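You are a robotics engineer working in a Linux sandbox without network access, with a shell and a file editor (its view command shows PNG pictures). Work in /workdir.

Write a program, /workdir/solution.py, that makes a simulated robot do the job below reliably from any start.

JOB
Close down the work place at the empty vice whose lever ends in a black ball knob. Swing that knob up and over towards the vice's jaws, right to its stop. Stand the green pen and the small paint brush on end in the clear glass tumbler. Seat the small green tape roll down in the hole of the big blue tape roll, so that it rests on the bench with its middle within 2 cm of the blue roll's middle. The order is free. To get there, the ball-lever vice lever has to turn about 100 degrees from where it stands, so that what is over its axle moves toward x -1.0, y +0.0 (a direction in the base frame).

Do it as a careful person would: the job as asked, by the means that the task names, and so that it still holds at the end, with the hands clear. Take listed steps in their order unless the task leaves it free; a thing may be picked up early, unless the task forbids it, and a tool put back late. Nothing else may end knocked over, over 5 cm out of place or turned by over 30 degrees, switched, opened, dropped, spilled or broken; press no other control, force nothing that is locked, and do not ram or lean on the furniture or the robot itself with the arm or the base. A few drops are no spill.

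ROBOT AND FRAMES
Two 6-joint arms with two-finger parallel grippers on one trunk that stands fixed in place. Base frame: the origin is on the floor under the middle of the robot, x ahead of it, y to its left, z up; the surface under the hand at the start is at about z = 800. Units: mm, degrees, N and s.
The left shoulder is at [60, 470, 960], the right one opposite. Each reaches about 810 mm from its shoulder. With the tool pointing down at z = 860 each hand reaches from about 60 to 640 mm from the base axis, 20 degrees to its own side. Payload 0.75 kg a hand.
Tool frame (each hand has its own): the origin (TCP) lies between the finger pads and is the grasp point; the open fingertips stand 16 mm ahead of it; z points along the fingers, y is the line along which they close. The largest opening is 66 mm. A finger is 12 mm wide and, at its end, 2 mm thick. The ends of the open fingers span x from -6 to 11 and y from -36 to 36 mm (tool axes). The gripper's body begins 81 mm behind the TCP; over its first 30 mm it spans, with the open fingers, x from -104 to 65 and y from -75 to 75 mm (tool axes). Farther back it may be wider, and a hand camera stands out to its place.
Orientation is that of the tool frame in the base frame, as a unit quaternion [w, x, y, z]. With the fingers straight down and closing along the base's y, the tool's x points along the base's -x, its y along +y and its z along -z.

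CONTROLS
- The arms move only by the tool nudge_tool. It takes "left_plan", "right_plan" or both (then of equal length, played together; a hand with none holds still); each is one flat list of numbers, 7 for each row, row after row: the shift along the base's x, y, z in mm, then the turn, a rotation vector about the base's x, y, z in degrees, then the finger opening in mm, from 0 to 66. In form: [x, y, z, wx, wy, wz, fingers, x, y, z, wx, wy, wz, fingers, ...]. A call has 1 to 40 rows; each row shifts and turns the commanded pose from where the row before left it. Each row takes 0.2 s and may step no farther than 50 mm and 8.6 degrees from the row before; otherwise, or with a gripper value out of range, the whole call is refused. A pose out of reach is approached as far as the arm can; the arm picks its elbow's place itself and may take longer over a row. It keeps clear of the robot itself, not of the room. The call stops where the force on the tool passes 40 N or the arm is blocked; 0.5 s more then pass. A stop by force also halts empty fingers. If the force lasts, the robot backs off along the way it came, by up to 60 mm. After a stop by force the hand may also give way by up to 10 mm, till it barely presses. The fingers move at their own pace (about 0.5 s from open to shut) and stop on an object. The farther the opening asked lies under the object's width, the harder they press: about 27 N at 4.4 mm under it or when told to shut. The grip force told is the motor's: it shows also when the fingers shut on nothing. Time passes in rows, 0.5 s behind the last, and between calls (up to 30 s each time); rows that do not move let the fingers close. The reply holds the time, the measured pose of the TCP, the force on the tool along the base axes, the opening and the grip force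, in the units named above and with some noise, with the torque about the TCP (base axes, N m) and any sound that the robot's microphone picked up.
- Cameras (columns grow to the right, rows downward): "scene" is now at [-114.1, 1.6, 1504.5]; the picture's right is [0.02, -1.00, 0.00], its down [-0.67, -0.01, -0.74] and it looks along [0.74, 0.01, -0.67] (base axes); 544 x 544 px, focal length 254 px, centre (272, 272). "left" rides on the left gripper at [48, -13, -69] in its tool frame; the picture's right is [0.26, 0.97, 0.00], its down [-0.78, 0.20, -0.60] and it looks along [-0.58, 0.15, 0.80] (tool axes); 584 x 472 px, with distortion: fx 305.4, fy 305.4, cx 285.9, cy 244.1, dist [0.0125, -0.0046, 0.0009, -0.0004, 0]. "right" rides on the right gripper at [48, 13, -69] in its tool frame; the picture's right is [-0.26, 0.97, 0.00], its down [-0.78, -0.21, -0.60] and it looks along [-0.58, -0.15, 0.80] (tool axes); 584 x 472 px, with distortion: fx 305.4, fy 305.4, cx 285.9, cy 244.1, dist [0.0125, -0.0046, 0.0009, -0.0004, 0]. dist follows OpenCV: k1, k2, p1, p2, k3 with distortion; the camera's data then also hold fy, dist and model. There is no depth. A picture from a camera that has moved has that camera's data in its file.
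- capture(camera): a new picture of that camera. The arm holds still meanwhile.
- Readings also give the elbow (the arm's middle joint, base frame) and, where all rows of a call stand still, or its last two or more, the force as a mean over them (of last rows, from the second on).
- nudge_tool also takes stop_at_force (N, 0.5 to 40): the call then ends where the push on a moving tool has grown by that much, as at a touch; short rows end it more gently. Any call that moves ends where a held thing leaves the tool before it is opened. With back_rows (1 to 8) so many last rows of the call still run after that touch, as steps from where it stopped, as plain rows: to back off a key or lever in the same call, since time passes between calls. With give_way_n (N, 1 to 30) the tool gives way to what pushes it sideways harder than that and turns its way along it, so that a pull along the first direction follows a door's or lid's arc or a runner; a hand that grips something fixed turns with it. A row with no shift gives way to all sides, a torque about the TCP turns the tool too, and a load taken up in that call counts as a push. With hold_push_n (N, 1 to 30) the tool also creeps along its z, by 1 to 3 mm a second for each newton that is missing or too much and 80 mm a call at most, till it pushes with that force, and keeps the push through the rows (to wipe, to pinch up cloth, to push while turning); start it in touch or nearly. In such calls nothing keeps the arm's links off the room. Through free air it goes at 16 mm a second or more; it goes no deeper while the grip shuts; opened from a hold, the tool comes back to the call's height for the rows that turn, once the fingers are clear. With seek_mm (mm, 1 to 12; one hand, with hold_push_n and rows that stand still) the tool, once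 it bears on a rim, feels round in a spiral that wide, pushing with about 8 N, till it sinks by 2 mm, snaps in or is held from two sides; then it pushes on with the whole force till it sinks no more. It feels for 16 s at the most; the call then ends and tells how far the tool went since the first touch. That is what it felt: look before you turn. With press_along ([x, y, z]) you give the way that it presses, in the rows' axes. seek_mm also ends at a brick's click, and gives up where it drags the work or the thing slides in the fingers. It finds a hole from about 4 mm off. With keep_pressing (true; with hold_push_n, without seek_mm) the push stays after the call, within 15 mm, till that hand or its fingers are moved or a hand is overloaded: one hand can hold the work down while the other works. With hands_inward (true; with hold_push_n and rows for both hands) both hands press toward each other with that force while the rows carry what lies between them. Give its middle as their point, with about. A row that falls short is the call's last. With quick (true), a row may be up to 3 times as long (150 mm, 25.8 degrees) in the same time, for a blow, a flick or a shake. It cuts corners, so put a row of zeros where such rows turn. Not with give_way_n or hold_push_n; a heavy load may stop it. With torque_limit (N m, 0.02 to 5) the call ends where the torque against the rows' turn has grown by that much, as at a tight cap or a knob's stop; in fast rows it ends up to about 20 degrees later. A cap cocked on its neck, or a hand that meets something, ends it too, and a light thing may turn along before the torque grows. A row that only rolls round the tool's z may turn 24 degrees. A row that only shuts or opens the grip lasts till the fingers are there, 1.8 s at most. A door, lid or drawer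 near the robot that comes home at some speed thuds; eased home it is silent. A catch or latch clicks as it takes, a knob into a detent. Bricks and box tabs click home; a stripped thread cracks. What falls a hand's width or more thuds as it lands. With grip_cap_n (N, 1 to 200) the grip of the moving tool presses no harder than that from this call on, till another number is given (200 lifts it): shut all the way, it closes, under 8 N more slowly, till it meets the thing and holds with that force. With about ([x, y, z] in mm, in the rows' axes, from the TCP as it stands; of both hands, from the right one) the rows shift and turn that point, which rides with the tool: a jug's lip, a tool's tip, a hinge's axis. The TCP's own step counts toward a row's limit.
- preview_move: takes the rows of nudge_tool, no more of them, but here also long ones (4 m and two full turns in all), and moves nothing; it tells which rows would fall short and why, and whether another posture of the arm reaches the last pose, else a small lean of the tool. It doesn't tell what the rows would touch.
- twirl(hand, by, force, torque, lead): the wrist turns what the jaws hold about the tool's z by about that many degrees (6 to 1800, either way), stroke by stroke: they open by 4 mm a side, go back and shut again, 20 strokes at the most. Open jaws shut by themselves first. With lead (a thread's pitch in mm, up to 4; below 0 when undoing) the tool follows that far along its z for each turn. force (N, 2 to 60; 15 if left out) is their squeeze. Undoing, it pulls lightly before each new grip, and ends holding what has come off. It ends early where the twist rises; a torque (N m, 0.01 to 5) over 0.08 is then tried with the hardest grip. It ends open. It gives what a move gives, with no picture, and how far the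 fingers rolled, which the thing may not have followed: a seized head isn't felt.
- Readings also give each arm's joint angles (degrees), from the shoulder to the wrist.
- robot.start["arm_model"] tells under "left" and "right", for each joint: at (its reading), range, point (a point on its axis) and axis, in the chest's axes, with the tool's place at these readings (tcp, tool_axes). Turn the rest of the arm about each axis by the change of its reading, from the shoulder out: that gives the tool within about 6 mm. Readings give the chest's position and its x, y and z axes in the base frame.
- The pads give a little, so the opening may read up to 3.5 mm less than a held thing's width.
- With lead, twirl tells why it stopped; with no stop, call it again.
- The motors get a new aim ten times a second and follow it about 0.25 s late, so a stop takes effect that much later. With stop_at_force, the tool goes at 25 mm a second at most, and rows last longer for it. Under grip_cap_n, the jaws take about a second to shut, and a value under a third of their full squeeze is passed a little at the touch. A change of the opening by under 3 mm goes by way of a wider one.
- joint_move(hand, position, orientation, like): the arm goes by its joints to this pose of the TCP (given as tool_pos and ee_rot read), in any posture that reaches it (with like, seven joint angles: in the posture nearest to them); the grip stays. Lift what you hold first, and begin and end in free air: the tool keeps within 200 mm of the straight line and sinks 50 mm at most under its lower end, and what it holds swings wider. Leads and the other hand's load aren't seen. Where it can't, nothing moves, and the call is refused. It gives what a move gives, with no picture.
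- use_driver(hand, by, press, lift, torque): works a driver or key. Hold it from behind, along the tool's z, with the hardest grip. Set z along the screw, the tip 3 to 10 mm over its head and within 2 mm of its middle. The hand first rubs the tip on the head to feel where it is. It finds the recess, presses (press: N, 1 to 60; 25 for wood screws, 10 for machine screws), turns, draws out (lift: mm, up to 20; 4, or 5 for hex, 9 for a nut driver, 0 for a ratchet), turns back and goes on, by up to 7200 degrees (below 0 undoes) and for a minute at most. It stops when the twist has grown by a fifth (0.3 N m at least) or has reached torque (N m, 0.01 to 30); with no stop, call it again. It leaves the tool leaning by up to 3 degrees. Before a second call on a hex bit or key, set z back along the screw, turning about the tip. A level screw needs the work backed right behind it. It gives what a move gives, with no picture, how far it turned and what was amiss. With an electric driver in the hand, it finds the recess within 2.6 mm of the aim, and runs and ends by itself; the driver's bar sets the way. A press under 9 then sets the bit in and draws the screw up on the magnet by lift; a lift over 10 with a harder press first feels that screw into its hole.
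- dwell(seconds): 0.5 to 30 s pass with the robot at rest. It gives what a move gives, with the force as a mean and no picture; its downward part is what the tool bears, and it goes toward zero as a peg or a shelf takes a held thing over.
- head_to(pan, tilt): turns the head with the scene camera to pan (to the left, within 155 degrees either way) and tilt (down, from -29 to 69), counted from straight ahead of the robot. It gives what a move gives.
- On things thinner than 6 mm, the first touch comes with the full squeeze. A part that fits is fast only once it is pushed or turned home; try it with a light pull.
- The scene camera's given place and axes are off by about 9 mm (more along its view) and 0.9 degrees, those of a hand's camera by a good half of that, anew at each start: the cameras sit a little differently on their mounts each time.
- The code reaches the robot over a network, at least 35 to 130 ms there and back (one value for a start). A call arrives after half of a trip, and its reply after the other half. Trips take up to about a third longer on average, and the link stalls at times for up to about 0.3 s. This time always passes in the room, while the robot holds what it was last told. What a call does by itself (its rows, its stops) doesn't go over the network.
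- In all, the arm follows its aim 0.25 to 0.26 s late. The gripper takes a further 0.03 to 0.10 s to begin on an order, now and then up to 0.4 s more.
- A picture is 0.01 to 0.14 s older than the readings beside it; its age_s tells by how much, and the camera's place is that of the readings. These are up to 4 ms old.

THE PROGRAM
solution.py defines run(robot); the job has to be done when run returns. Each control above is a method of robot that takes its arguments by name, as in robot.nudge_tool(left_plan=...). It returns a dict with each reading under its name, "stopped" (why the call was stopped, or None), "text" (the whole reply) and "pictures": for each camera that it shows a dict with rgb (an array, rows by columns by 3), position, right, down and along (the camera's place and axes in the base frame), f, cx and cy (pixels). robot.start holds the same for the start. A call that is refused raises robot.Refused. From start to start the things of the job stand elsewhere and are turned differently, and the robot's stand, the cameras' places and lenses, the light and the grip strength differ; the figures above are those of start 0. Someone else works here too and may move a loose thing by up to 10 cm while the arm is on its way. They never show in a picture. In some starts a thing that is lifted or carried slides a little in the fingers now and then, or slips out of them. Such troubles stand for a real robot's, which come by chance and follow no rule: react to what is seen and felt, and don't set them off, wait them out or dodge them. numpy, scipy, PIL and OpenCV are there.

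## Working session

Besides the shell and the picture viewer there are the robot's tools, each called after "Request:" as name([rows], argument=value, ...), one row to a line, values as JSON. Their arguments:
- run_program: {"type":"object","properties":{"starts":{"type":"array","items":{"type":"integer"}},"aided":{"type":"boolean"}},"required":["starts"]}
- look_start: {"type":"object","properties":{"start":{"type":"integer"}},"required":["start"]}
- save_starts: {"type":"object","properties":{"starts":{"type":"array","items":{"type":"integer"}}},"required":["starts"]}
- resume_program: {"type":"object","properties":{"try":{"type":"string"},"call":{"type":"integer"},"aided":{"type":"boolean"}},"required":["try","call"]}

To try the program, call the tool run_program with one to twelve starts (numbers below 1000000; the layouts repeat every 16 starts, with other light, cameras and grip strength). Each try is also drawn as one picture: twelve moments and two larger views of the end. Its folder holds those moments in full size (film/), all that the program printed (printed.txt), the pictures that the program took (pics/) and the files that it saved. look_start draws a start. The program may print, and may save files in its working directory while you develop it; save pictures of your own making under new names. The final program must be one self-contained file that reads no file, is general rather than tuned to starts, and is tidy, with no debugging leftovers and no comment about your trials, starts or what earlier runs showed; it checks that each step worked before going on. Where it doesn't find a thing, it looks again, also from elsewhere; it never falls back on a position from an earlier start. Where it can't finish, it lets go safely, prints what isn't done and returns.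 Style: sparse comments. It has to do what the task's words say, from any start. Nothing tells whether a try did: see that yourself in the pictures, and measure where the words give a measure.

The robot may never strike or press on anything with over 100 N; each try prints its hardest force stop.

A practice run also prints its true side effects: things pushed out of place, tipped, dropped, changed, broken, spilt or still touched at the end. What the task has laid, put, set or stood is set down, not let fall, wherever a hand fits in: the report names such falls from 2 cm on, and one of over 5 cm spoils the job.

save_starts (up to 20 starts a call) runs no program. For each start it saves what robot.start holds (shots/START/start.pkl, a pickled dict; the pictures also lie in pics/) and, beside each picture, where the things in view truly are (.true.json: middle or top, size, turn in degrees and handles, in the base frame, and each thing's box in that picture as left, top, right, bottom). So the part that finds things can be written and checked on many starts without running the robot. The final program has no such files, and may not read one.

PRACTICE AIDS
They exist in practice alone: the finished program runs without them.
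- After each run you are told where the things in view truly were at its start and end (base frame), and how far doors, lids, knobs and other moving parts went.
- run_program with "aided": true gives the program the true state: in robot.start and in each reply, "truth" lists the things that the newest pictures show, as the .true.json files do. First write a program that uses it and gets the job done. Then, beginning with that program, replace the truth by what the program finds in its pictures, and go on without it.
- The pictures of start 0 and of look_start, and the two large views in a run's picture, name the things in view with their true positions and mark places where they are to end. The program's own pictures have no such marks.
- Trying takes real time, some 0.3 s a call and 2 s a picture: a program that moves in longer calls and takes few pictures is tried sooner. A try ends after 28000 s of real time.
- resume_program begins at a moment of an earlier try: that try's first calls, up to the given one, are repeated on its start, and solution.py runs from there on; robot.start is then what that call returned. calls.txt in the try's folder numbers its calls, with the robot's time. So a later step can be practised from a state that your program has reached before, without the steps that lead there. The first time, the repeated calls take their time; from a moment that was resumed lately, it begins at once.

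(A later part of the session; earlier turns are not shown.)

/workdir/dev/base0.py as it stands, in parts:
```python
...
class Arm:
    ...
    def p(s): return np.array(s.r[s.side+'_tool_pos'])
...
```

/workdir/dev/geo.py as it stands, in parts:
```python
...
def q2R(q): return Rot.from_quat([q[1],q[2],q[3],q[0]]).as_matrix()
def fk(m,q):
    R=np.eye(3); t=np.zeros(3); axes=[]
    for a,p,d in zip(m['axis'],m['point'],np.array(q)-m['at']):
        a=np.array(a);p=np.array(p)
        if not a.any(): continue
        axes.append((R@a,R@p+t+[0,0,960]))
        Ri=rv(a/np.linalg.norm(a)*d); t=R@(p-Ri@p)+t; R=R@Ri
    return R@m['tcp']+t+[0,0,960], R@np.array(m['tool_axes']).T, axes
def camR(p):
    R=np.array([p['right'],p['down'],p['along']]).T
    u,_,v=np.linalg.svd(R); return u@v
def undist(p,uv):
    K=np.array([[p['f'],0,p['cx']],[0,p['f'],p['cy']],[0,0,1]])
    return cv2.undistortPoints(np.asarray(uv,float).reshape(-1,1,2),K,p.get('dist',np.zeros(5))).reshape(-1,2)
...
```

Request:
run_program(starts=[0])

```text
start 0: the program ran to its end; ended at 68 s after 49 calls; force stops 0; side effects: none; picture: runs/005_start0/film.png
truly, at the start (base frame, mm): ball-lever vice lever middle [620.0, 113.0, 924.0], turned to 100.0 degrees (shut 0.0, open 100.0); green pen middle [420.0, -163.0, 804.0], turned 174.0 degrees; tumbler middle [423.0, -9.0, 846.0], turned 10.0 degrees; paint brush middle [245.0, -313.0, 806.0], turned -104.0 degrees; insulating tape middle [290.0, 371.0, 809.0], turned -49.0 degrees; slotted stator middle [391.0, -610.0, 908.0], turned -117.0 degrees; ball-lever vice jaw middle [433.0, 113.0, 879.0], slid to -12.0 (shut -14.0, open 2.0); insulation slip middle [394.0, 165.0, 800.0], turned 170.0 degrees; slotted stator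 middle [395.0, -610.0, 836.0], turned -170.0 degrees; masking tape middle [422.0, 290.0, 812.0], turned -180.0 degrees; wound stator middle [478.0, 408.0, 898.0], turned -179.0 degrees; wound stator middle [522.0, 409.0, 935.0], turned 91.0 degrees; wound stator middle [566.0, 408.0, 972.0], turned -90.0 degrees; wound stator middle [434.0, 409.0, 861.0], turned 179.0 degrees; wound stator middle [390.0, 408.0, 824.0], turned -89.0 degrees; wound stator middle [522.0, 409.0, 861.0], turned 178.0 degrees
truly, at the end (base frame, mm): ball-lever vice lever middle [620.0, 113.0, 924.0], turned to 100.0 degrees (shut 0.0, open 100.0); green pen middle [420.0, -163.0, 804.0], turned 174.0 degrees; tumbler middle [423.0, -9.0, 846.0], turned 10.0 degrees; paint brush middle [245.0, -313.0, 806.0], turned -104.0 degrees; insulating tape middle [290.0, 371.0, 809.0], turned -49.0 degrees; ball-lever vice jaw middle [433.0, 113.0, 879.0], slid to -12.0 (shut -14.0, open 2.0); insulation slip middle [543.0, -139.0, 800.0], turned -160.0 degrees; insulation slip middle [509.0, -36.0, 800.0], turned 160.0 degrees; insulation slip middle [394.0, 165.0, 800.0], turned 170.0 degrees; insulation slip middle [575.0, -208.0, 800.0], turned -120.0 degrees; masking tape middle [422.0, 290.0, 812.0], turned -180.0 degrees; wound stator middle [522.0, 409.0, 935.0], turned 91.0 degrees; wound stator middle [566.0, 408.0, 972.0], turned -90.0 degrees; wound stator middle [478.0, 408.0, 898.0], turned -179.0 degrees; wound stator middle [434.0, 409.0, 861.0], turned 179.0 degrees; spray trigger middle [788.0, -50.0, 972.0], turned to -0.0 degrees (shut 0.0, open 20.0)
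truly, parts that move: ball-lever vice lever turns from 0 (shut) to 100 (open) degrees: 100 at the start, 100 to 100 on the way, 100 at the end; ball-lever vice jaw slides from -14 (shut) to 2 (open) mm: -12 at the start, -12 to -12 on the way, -12 at the end; spray trigger turns from 0 (shut) to 20 (open) degrees: -0 at the start, -0 to -0 on the way, -0 at the end
```

```bash
cd /workdir; cat > dev/v.py <<'E'
import pickle,cv2,numpy as np
log=pickle.load(open('runs/005_start0/log.pkl','rb'))
def grid(es,out,cols,gam=0.6,s=0.8):
    ims=[cv2.resize((255*(e['pic']['rgb'][...,::-1]/255.)**gam).astype(np.uint8),None,fx=s,fy=s,interpolation=cv2.INTER_AREA) for e in es]
    cv2.imwrite(out,np.vstack([np.hstack(ims[i:i+cols]) for i in range(0,len(ims),cols)]))
grid(log[:6],'dev/a.png',3,s=1.0); grid(log[12:],'dev/b.png',4)
print([e['read'][e['side']+'_opening'] for e in log[:12]])
E
python3 dev/v.py
```

```text
[65.9, 49.9, 35.0, 20.0, 8.0, 0.0, 65.9, 49.9, 35.0, 20.0, 8.0, 0.0]
```

View /workdir/dev/a.png

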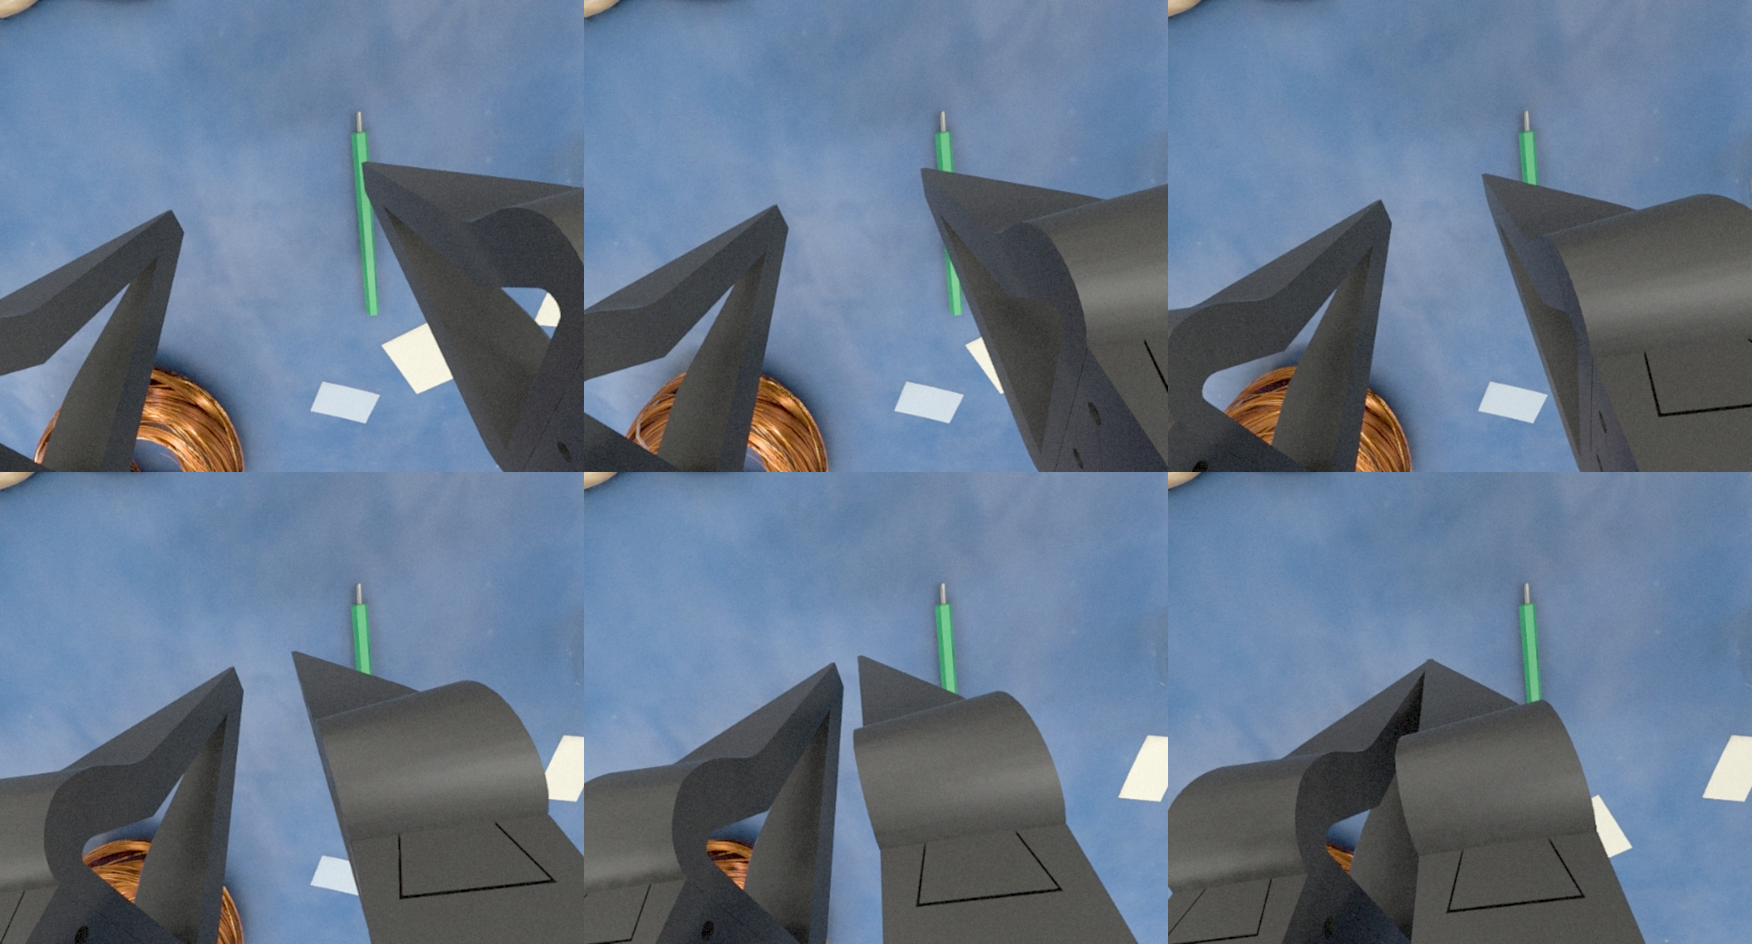

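View /workdir/dev/b.png

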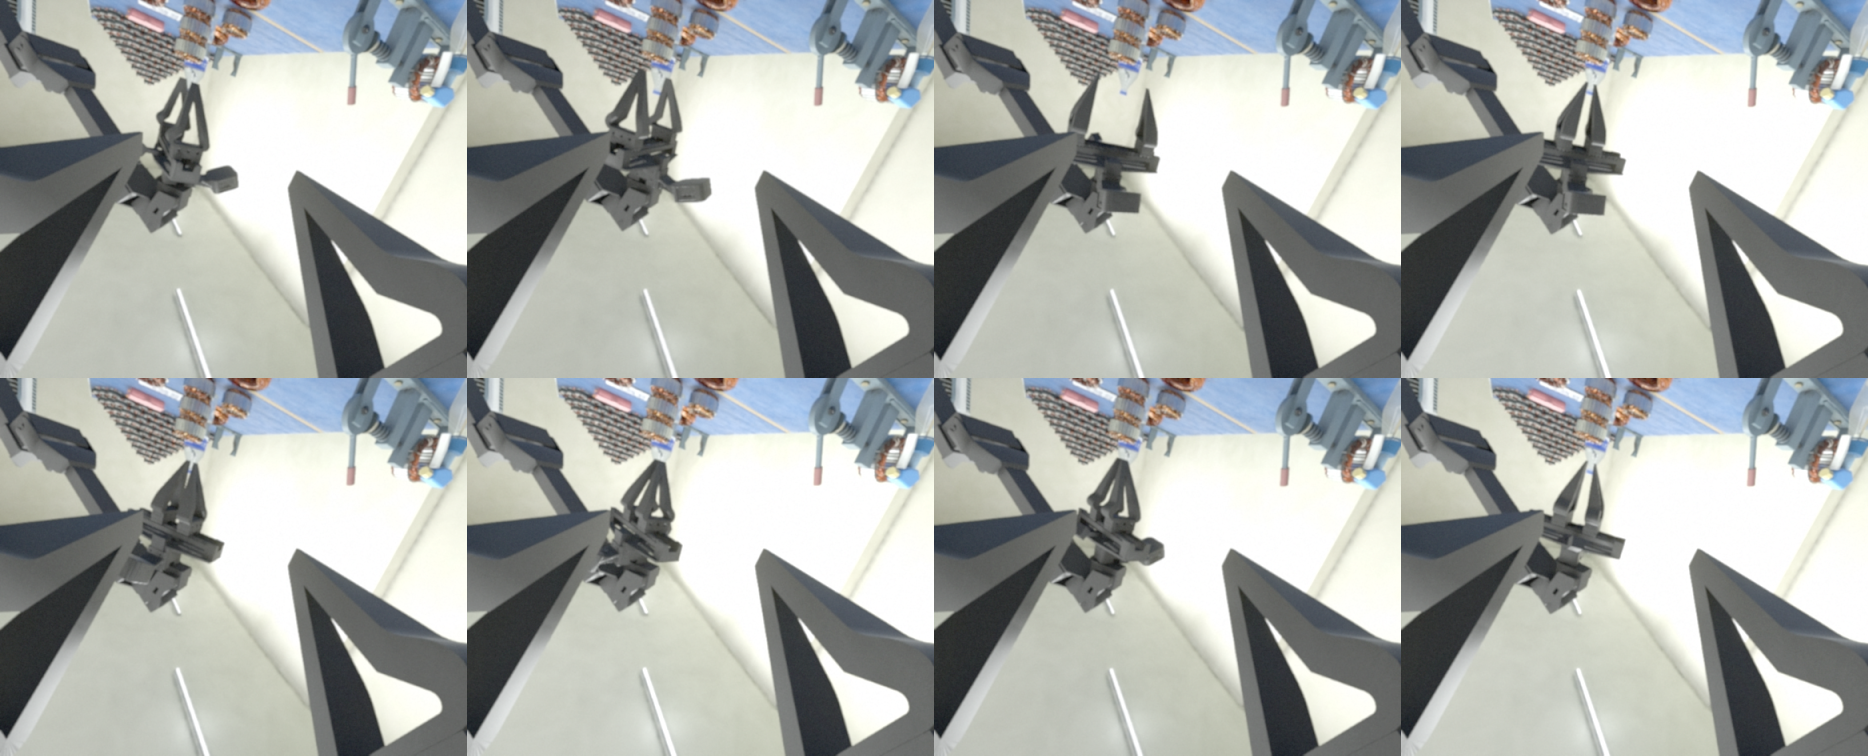

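```bash
cd /workdir; cat > dev/tips.py <<'E'
from geo import *
from scipy.optimize import least_squares
np.set_printoptions(precision=2,suppress=True,linewidth=200)
log=pickle.load(open('runs/005_start0/log.pkl','rb'))
st=pickle.load(open('shots/0/start.pkl','rb'))
M={}
for s in ['left','right']:
    Rs=[];ts=[]
    for k in range(16):
        st=pickle.load(open(f'shots/{k}/start.pkl','rb')); p=st['pictures'][s]; Rt=q2R(st[s+'_ee_rot'])
        Rs.append(Rt.T@camR(p)); ts.append(Rt.T@(p['position']-st[s+'_tool_pos']))
    u,_,v=np.linalg.svd(np.mean(Rs,0)); M[s]=(u@v,np.mean(ts,0)); print(s,M[s][1],np.std(ts,0),'\n',M[s][0].T, 'cx',[(pickle.load(open(f'shots/{k}/start.pkl','rb'))['pictures'][s]['cx']) for k in range(4)])
# hand-picked corners, right camera, openings 65.9,49.9,35,20,8
g=np.array([65.9,49.9,35,20,8])
pts={'Ltop':(-1,[(170,210),(776-584,205),(1380-1168,200),(232,667-472),(832-584,663-472)]),
'Lfar':(-1,[(184,232),(788-584,229),(1391-1168,224),(243,691-472),(843-584,687-472)]),
'Rtop':(1,[(365,162),(921-584,168),(1482-1168,174),(292,652-472),(858-584,656-472)]),
'Rfar':(1,[(364,184),(924-584,190),None,None,None]),
'Rknee':(1,[None,(1030-584,223),(1542-1168,236),(316,720-472),(854-584,732-472)]),
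'Rknee_out':(1,[None,None,(1706-1168,194),(470,681-472),(1001-584,691-472)]),
'Rsh_in':(1,[None,(1086-584,340),(1591-1168,352),(353,840-472),(879-584,850-472)]),
'Rsh_out':(1,[None,None,None,(549,815-472),(1066-584,824-472)]),
'Lknee_out':(-1,[None,(584+8-584,312),(1205-1168,303),(68,769-472),(698-584,759-472)]),
'Lhole':(-1,[(157,257),(765-584,252),(1371-1168,247),(226,715-472),(829-584,712-472)]),
'Lback':(-1,[(123,471),(745-584,471),(1365-1168,471),(229,471),(829-584,471)]),
}
R,t=M['right']; p=log[0]['pic']
for n,(sg,uv) in pts.items():
    I=[i for i,u in enumerate(uv) if u]; x=undist(p,[uv[i] for i in I])
    def f(P):
        c=(P+np.outer(g[I]*sg/2,[0,1,0])-t)@R; return ((c[:,:2]/c[:,2:]-x)*305).ravel()
    r=least_squares(f,[0,0,0]); print(n,r.x,np.abs(r.fun).max().round(1))
E
python3 dev/tips.py
```

```text
left [ 47.8  -12.72 -68.61] [0.23 0.21 0.2 ] 
 [[ 0.26  0.97 -0.  ]
 [-0.78  0.21 -0.6 ]
 [-0.58  0.15  0.8 ]] cx [285.9, 285.9, 285.9, 285.9]
right [ 47.72  12.51 -69.4 ] [0.37 0.33 0.16] 
 [[-0.26  0.97 -0.  ]
 [-0.78 -0.21 -0.6 ]
 [-0.58 -0.15  0.8 ]] cx [285.9, 285.9, 285.9, 285.9]
Ltop [ 5.19 -7.87 24.34] 0.6
Lfar [-4.32 -7.15 23.29] 0.9
Rtop [ 6.9  -6.42 21.09] 1.1
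Rfar [-1.82 -6.88 23.39] 0.2
Rknee [ 24.74   0.18 -39.8 ] 3.8
Rknee_out [ 24.21  19.01 -37.41] 0.7
Rsh_in [ 17.25   1.52 -51.03] 4.6
Rsh_out [ 16.93  20.42 -51.41] 0.1
Lknee_out [ 19.77 -21.94 -32.49] 8.5
Lhole [-0.75 -9.14  5.18] 1.5
Lback [-23.61 -10.03 -45.26] 6.7
```

```bash
cd /workdir
cat > dev/p1.py <<'E'
"""Closes down the work place: tape roll into tape roll, brush and pen into the tumbler, vice lever over."""
import cv2
import numpy as np
from scipy import ndimage, sparse
from scipy.optimize import least_squares
from scipy.sparse.linalg import spsolve
from scipy.spatial.transform import Rotation

BENCH = 800.0
UP = np.array([0.0, 0.0, 1.0])
DOWN = np.diag([-1.0, 1.0, -1.0])
OPEN = 66.0
TIP = 16.0
JOINTS = [0, 1, 3, 4, 5, 6]


class Trouble(Exception):
    """A step did not go as planned."""


# ---------------------------------------------------------------- geometry

def turn(vector):
    vector = np.asarray(vector, float)
    return Rotation.from_rotvec(np.radians(vector).reshape(-1, 3)).as_matrix().reshape(vector.shape + (3,))


def turn_of(matrix):
    return np.degrees(Rotation.from_matrix(matrix).as_rotvec())


def unit(v):
    v = np.asarray(v, float)
    return v / np.linalg.norm(v, axis=-1, keepdims=True)


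def norm(v):
    return np.linalg.norm(v, axis=-1)


def heading(yaw):
    a = np.radians(yaw)
    return np.stack([np.cos(a), np.sin(a), np.zeros_like(a)], -1)


def bearing(v):
    return np.degrees(np.arctan2(v[..., 1], v[..., 0]))


def attitude(yaw, pitch=0.0):
    """Fingers down, the camera looking towards yaw, then swung up that way by pitch."""
    yaw, pitch = np.broadcast_arrays(np.asarray(yaw, float), np.asarray(pitch, float))
    return turn(yaw[..., None] * UP) @ turn(pitch[..., None] * [0, -1, 0]) @ DOWN


def apply(R, v):
    return np.einsum('...ij,...j->...i', R, v)


def cross_matrix(v):
    return np.cross(np.eye(3), np.asarray(v)[..., None, :])


def grid(*axes):
    return [a.ravel() for a in np.meshgrid(*axes, indexing='ij')]


class Chain:
    """Kinematics of one arm; all methods take batches."""

    def __init__(self, model, chest):
        self.axes = unit(np.array(model['axis'])[JOINTS])
        self.points = np.array(model['point'])[JOINTS] + chest
        self.tcp, self.tool = np.array(model['tcp']) + chest, np.array(model['tool_axes']).T
        self.tcp, self.tool, self.axes, self.points = self.frames(-np.array(model['at'])[JOINTS])
        self.low, self.high = np.array(model['range'])[JOINTS].T

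    def frames(self, q):
        R, t, axes, points = np.eye(3), np.zeros(np.shape(q)[:-1] + (3,)), [], []
        for j, (axis, point) in enumerate(zip(self.axes, self.points)):
            step = turn(q[..., j, None] * axis)
            t = t + apply(R, point - step @ point)
            R = R @ step
            axes.append(R @ axis)
            points.append(R @ point + t)
        return R @ self.tcp + t, R @ self.tool, np.stack(axes, -2), np.stack(points, -2)

    def pose(self, q):
        return self.frames(q)[:2]

    def solve(self, p, R):
        """Joint angles with the elbow up and the wrist bent down; NaN where out of reach."""
        shoulder, elbow, wrist = self.points[[1, 2, 4]]
        upper, fore = elbow - shoulder, wrist - elbow
        a, b = norm(upper), norm(fore)
        d = p - R @ (self.tool.T @ (self.tcp - wrist)) - shoulder
        reach = (norm(d) ** 2 - a * a - b * b) / (2 * a * b)
        bend = np.arccos(np.clip(reach, -1, 1))
        rise = np.arctan2(d[..., 2], norm(d[..., :2])) + np.arctan2(b * np.sin(bend), a + b * np.cos(bend))
        q = np.zeros(d.shape[:-1] + (6,))
        q[..., 0] = bearing(d) * self.axes[0, 2]
        q[..., 1] = np.degrees(np.arctan2(upper[2], upper[0]) - rise)
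        q[..., 2] = np.degrees(np.arctan2(fore[2], fore[0]) - rise + bend) - q[..., 1]
        basis = np.c_[self.axes[3], self.axes[4], np.cross(self.axes[3], self.axes[4])]
        M = basis.T @ self.tool @ np.swapaxes(self.pose(q)[1], -1, -2) @ R @ self.tool.T @ basis
        q[..., 3] = np.degrees(np.arctan2(M[..., 1, 0], -M[..., 2, 0]))
        q[..., 4] = np.degrees(np.arccos(np.clip(M[..., 0, 0], -1, 1)))
        q[..., 5] = np.degrees(np.arctan2(M[..., 0, 1], M[..., 0, 2])) * np.sign(self.axes[3] @ self.axes[5])
        return np.where(np.abs(reach)[..., None] < 1, q, np.nan)

E
cat > dev/survey0.py <<'E'

class Arm:
    def __init__(self, robot, side):
        self.robot, self.side = robot, side
        self.sign = 1 if side == 'left' else -1
        self.chain = Chain(robot.start['arm_model'][side], np.array(robot.start['chest position']))
        self.reply = robot.start
        self.grip = OPEN
        self.band = np.array([0.17, 0.9, 0.55, 0.2, 0.35, 0.2])
        self.log = []
    def read(self):
        w, x, y, z = self.reply[self.side + '_ee_rot']
        return self.chain.solve(np.array(self.reply[self.side + '_tool_pos']), Rotation.from_quat([x, y, z, w]).as_matrix())
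    def sync(self, p, R):
        self.aim = self.chain.solve(p, R)
        x, y, z, w = Rotation.from_matrix(R).as_quat()
        self.reply = self.robot.joint_move(hand=self.side, position=p.tolist(), orientation=[w, x, y, z], like=np.insert(self.aim, 2, 0).tolist())
        self.log.append(('sync', self.aim, self.read(), self.read()))
    def go(self, p, R):
        q0 = self.read(); q1 = self.chain.solve(np.array(p, float), R)
        p0, R0 = self.chain.pose(q0 + np.linspace(0, 1, 30)[:, None] * (q1 - q0))
        need = max(norm(np.diff(p0, axis=0)).sum() / 38, norm(turn_of(R0[1:] @ np.swapaxes(R0[:-1], 1, 2))).sum() / 7)
        n = int(np.ceil(need)) + 1
        s = np.cumsum(np.r_[0.5, np.ones(n - 1), 0.5, 0.15]); s /= s[-1]
        path = q0 + s[:, None] * (q1 - q0) + self.band * np.clip((q1 - q0) / 0.1, -1, 1)
        P, RR = self.chain.pose(np.vstack([self.aim, path, path[-1]]))
        rows = np.c_[np.diff(P, axis=0), turn_of(RR[1:] @ np.swapaxes(RR[:-1], 1, 2)), np.full(len(P) - 1, self.grip)]
        self.reply = self.robot.nudge_tool(**{self.side + '_plan': rows.ravel().tolist()})
        self.aim = path[-1]
        self.log.append(('go', self.aim, q0, self.read(), q1, self.reply['stopped']))

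SURVEY = [(270, 470, 1070, 0, 0), (270, 340, 1060, 0, -10), (270, 210, 1060, -10, 0), (270, 80, 1060, -25, 5), (330, -10, 1080, -50, 30),
          (400, 110, 1060, -20, 5), (380, 180, 1070, -110, 0), (410, 250, 1060, 0, 0), (360, 250, 1060, 70, 0), (410, 380, 1070, 10, -5), (400, 500, 1070, -10, 0), (330, 400, 1080, -50, 25)]
def run(robot):
    import pickle, time
    t=time.time()
    arms = [Arm(robot, s) for s in ('left', 'right')]
    for a in arms: a.sync(np.array([260., 480 * a.sign, 1150]), DOWN)
    robot.head_to(pan=0, tilt=45)
    log = [dict(side='scene', pic=robot.capture(camera='scene')['pictures']['scene']) for _ in range(2)]
    for a in arms:
        for x, y, z, yaw, pitch in SURVEY:
            a.go([x, y * a.sign, z], attitude(yaw * a.sign, pitch))
            log.append(dict(side=a.side, pic=robot.capture(camera=a.side)['pictures'][a.side], read={k: v for k, v in a.reply.items() if k != 'text'}))
        a.go([260., 480 * a.sign, 1150], DOWN)
    pickle.dump(dict(log=log, moves={a.side: a.log for a in arms}, start=robot.start), open('log.pkl', 'wb'))
    print(time.time()-t)
E
cat dev/p1.py dev/survey0.py > solution.py
cat > dev/t.py <<'E'
import pickle,numpy as np
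from solution import *
np.set_printoptions(precision=1,suppress=True,linewidth=200)
class R: start=pickle.load(open('shots/0/start.pkl','rb'))
for s in ['left','right']:
    a=Arm(R,s); print(a.read(),R.start[s+'_joint angles'])
    for x,y,z,yaw,pitch in SURVEY:
        q=a.chain.solve(np.array([x,y*a.sign,z]),attitude(yaw*a.sign,pitch)); p,RR=a.chain.pose(q)
        if s=='left' or x==330: print(q,p,turn_of(RR@attitude(yaw*a.sign,pitch).T))
E
python3 dev/t.py
```

```text
[ 49.9   8.9  61.4   0.  110.3  49.9] [49.9, 8.9, 0.0, 61.5, 0.0, 110.2, 49.8]
[  0.  -28.2 114.9   0.   93.4  -0. ] [ 270.  470. 1070.] [-0.  0. -0.]
[ 28.  -15.5 107.1   4.7  97.3  28.2] [ 270.  340. 1060.] [-0.  0. -0.]
[51.1 -4.8 95.6  0.  89.2 41. ] [ 270.  210. 1060.] [-0.  0.  0.]
[63.1 13.9 71.8 -3.  90.3 37.9] [ 270.   80. 1060.] [-0.  0. -0.]
[63.  19.1 65.3 -7.  66.4 14.1] [ 330.  -10. 1080.] [-0.  0. -0.]
[47.6 26.  53.4 -2.3 96.2 27.2] [ 400.  110. 1060.] [-0.  0. -0.]
[ 42.2  14.7  68.6  -0.   96.7 -67.8] [ 380.   180.1 1070. ] [-0.  0.  0.]
[32.2 10.6 76.3  0.  93.1 32.1] [ 410.  250. 1060.] [-0.  0. -0.]
[ 36.3   2.4  87.1   0.1  90.5 106.2] [ 360.1  250.  1060. ] [-0.  0.  0.]
[13.3  3.5 84.   2.  97.2 23.5] [ 410.  380. 1070.] [-0.  0. -0.]
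[ -5.   -3.5  92.2  -0.   91.3 -15.1] [ 400.  500. 1070.] [-0. -0. -0.]
[  1.5 -27.2 115.9  19.1  75.1 -50.9] [ 330.  400. 1080.] [-0. -0.  0.]
[ -0.  -19.3  90.8  -0.1 108.9   0. ] [0.0, -19.3, 0.0, 90.8, -0.2, 108.9, 0.0]
[63.  19.1 65.4 -7.  66.4 14.1] [ 330.   10. 1080.] [ 0.  0. -0.]
[  1.4 -27.2 115.9  19.1  75.1 -50.9] [ 330.1 -400.1 1080. ] [ 0.  0. -0.]
```

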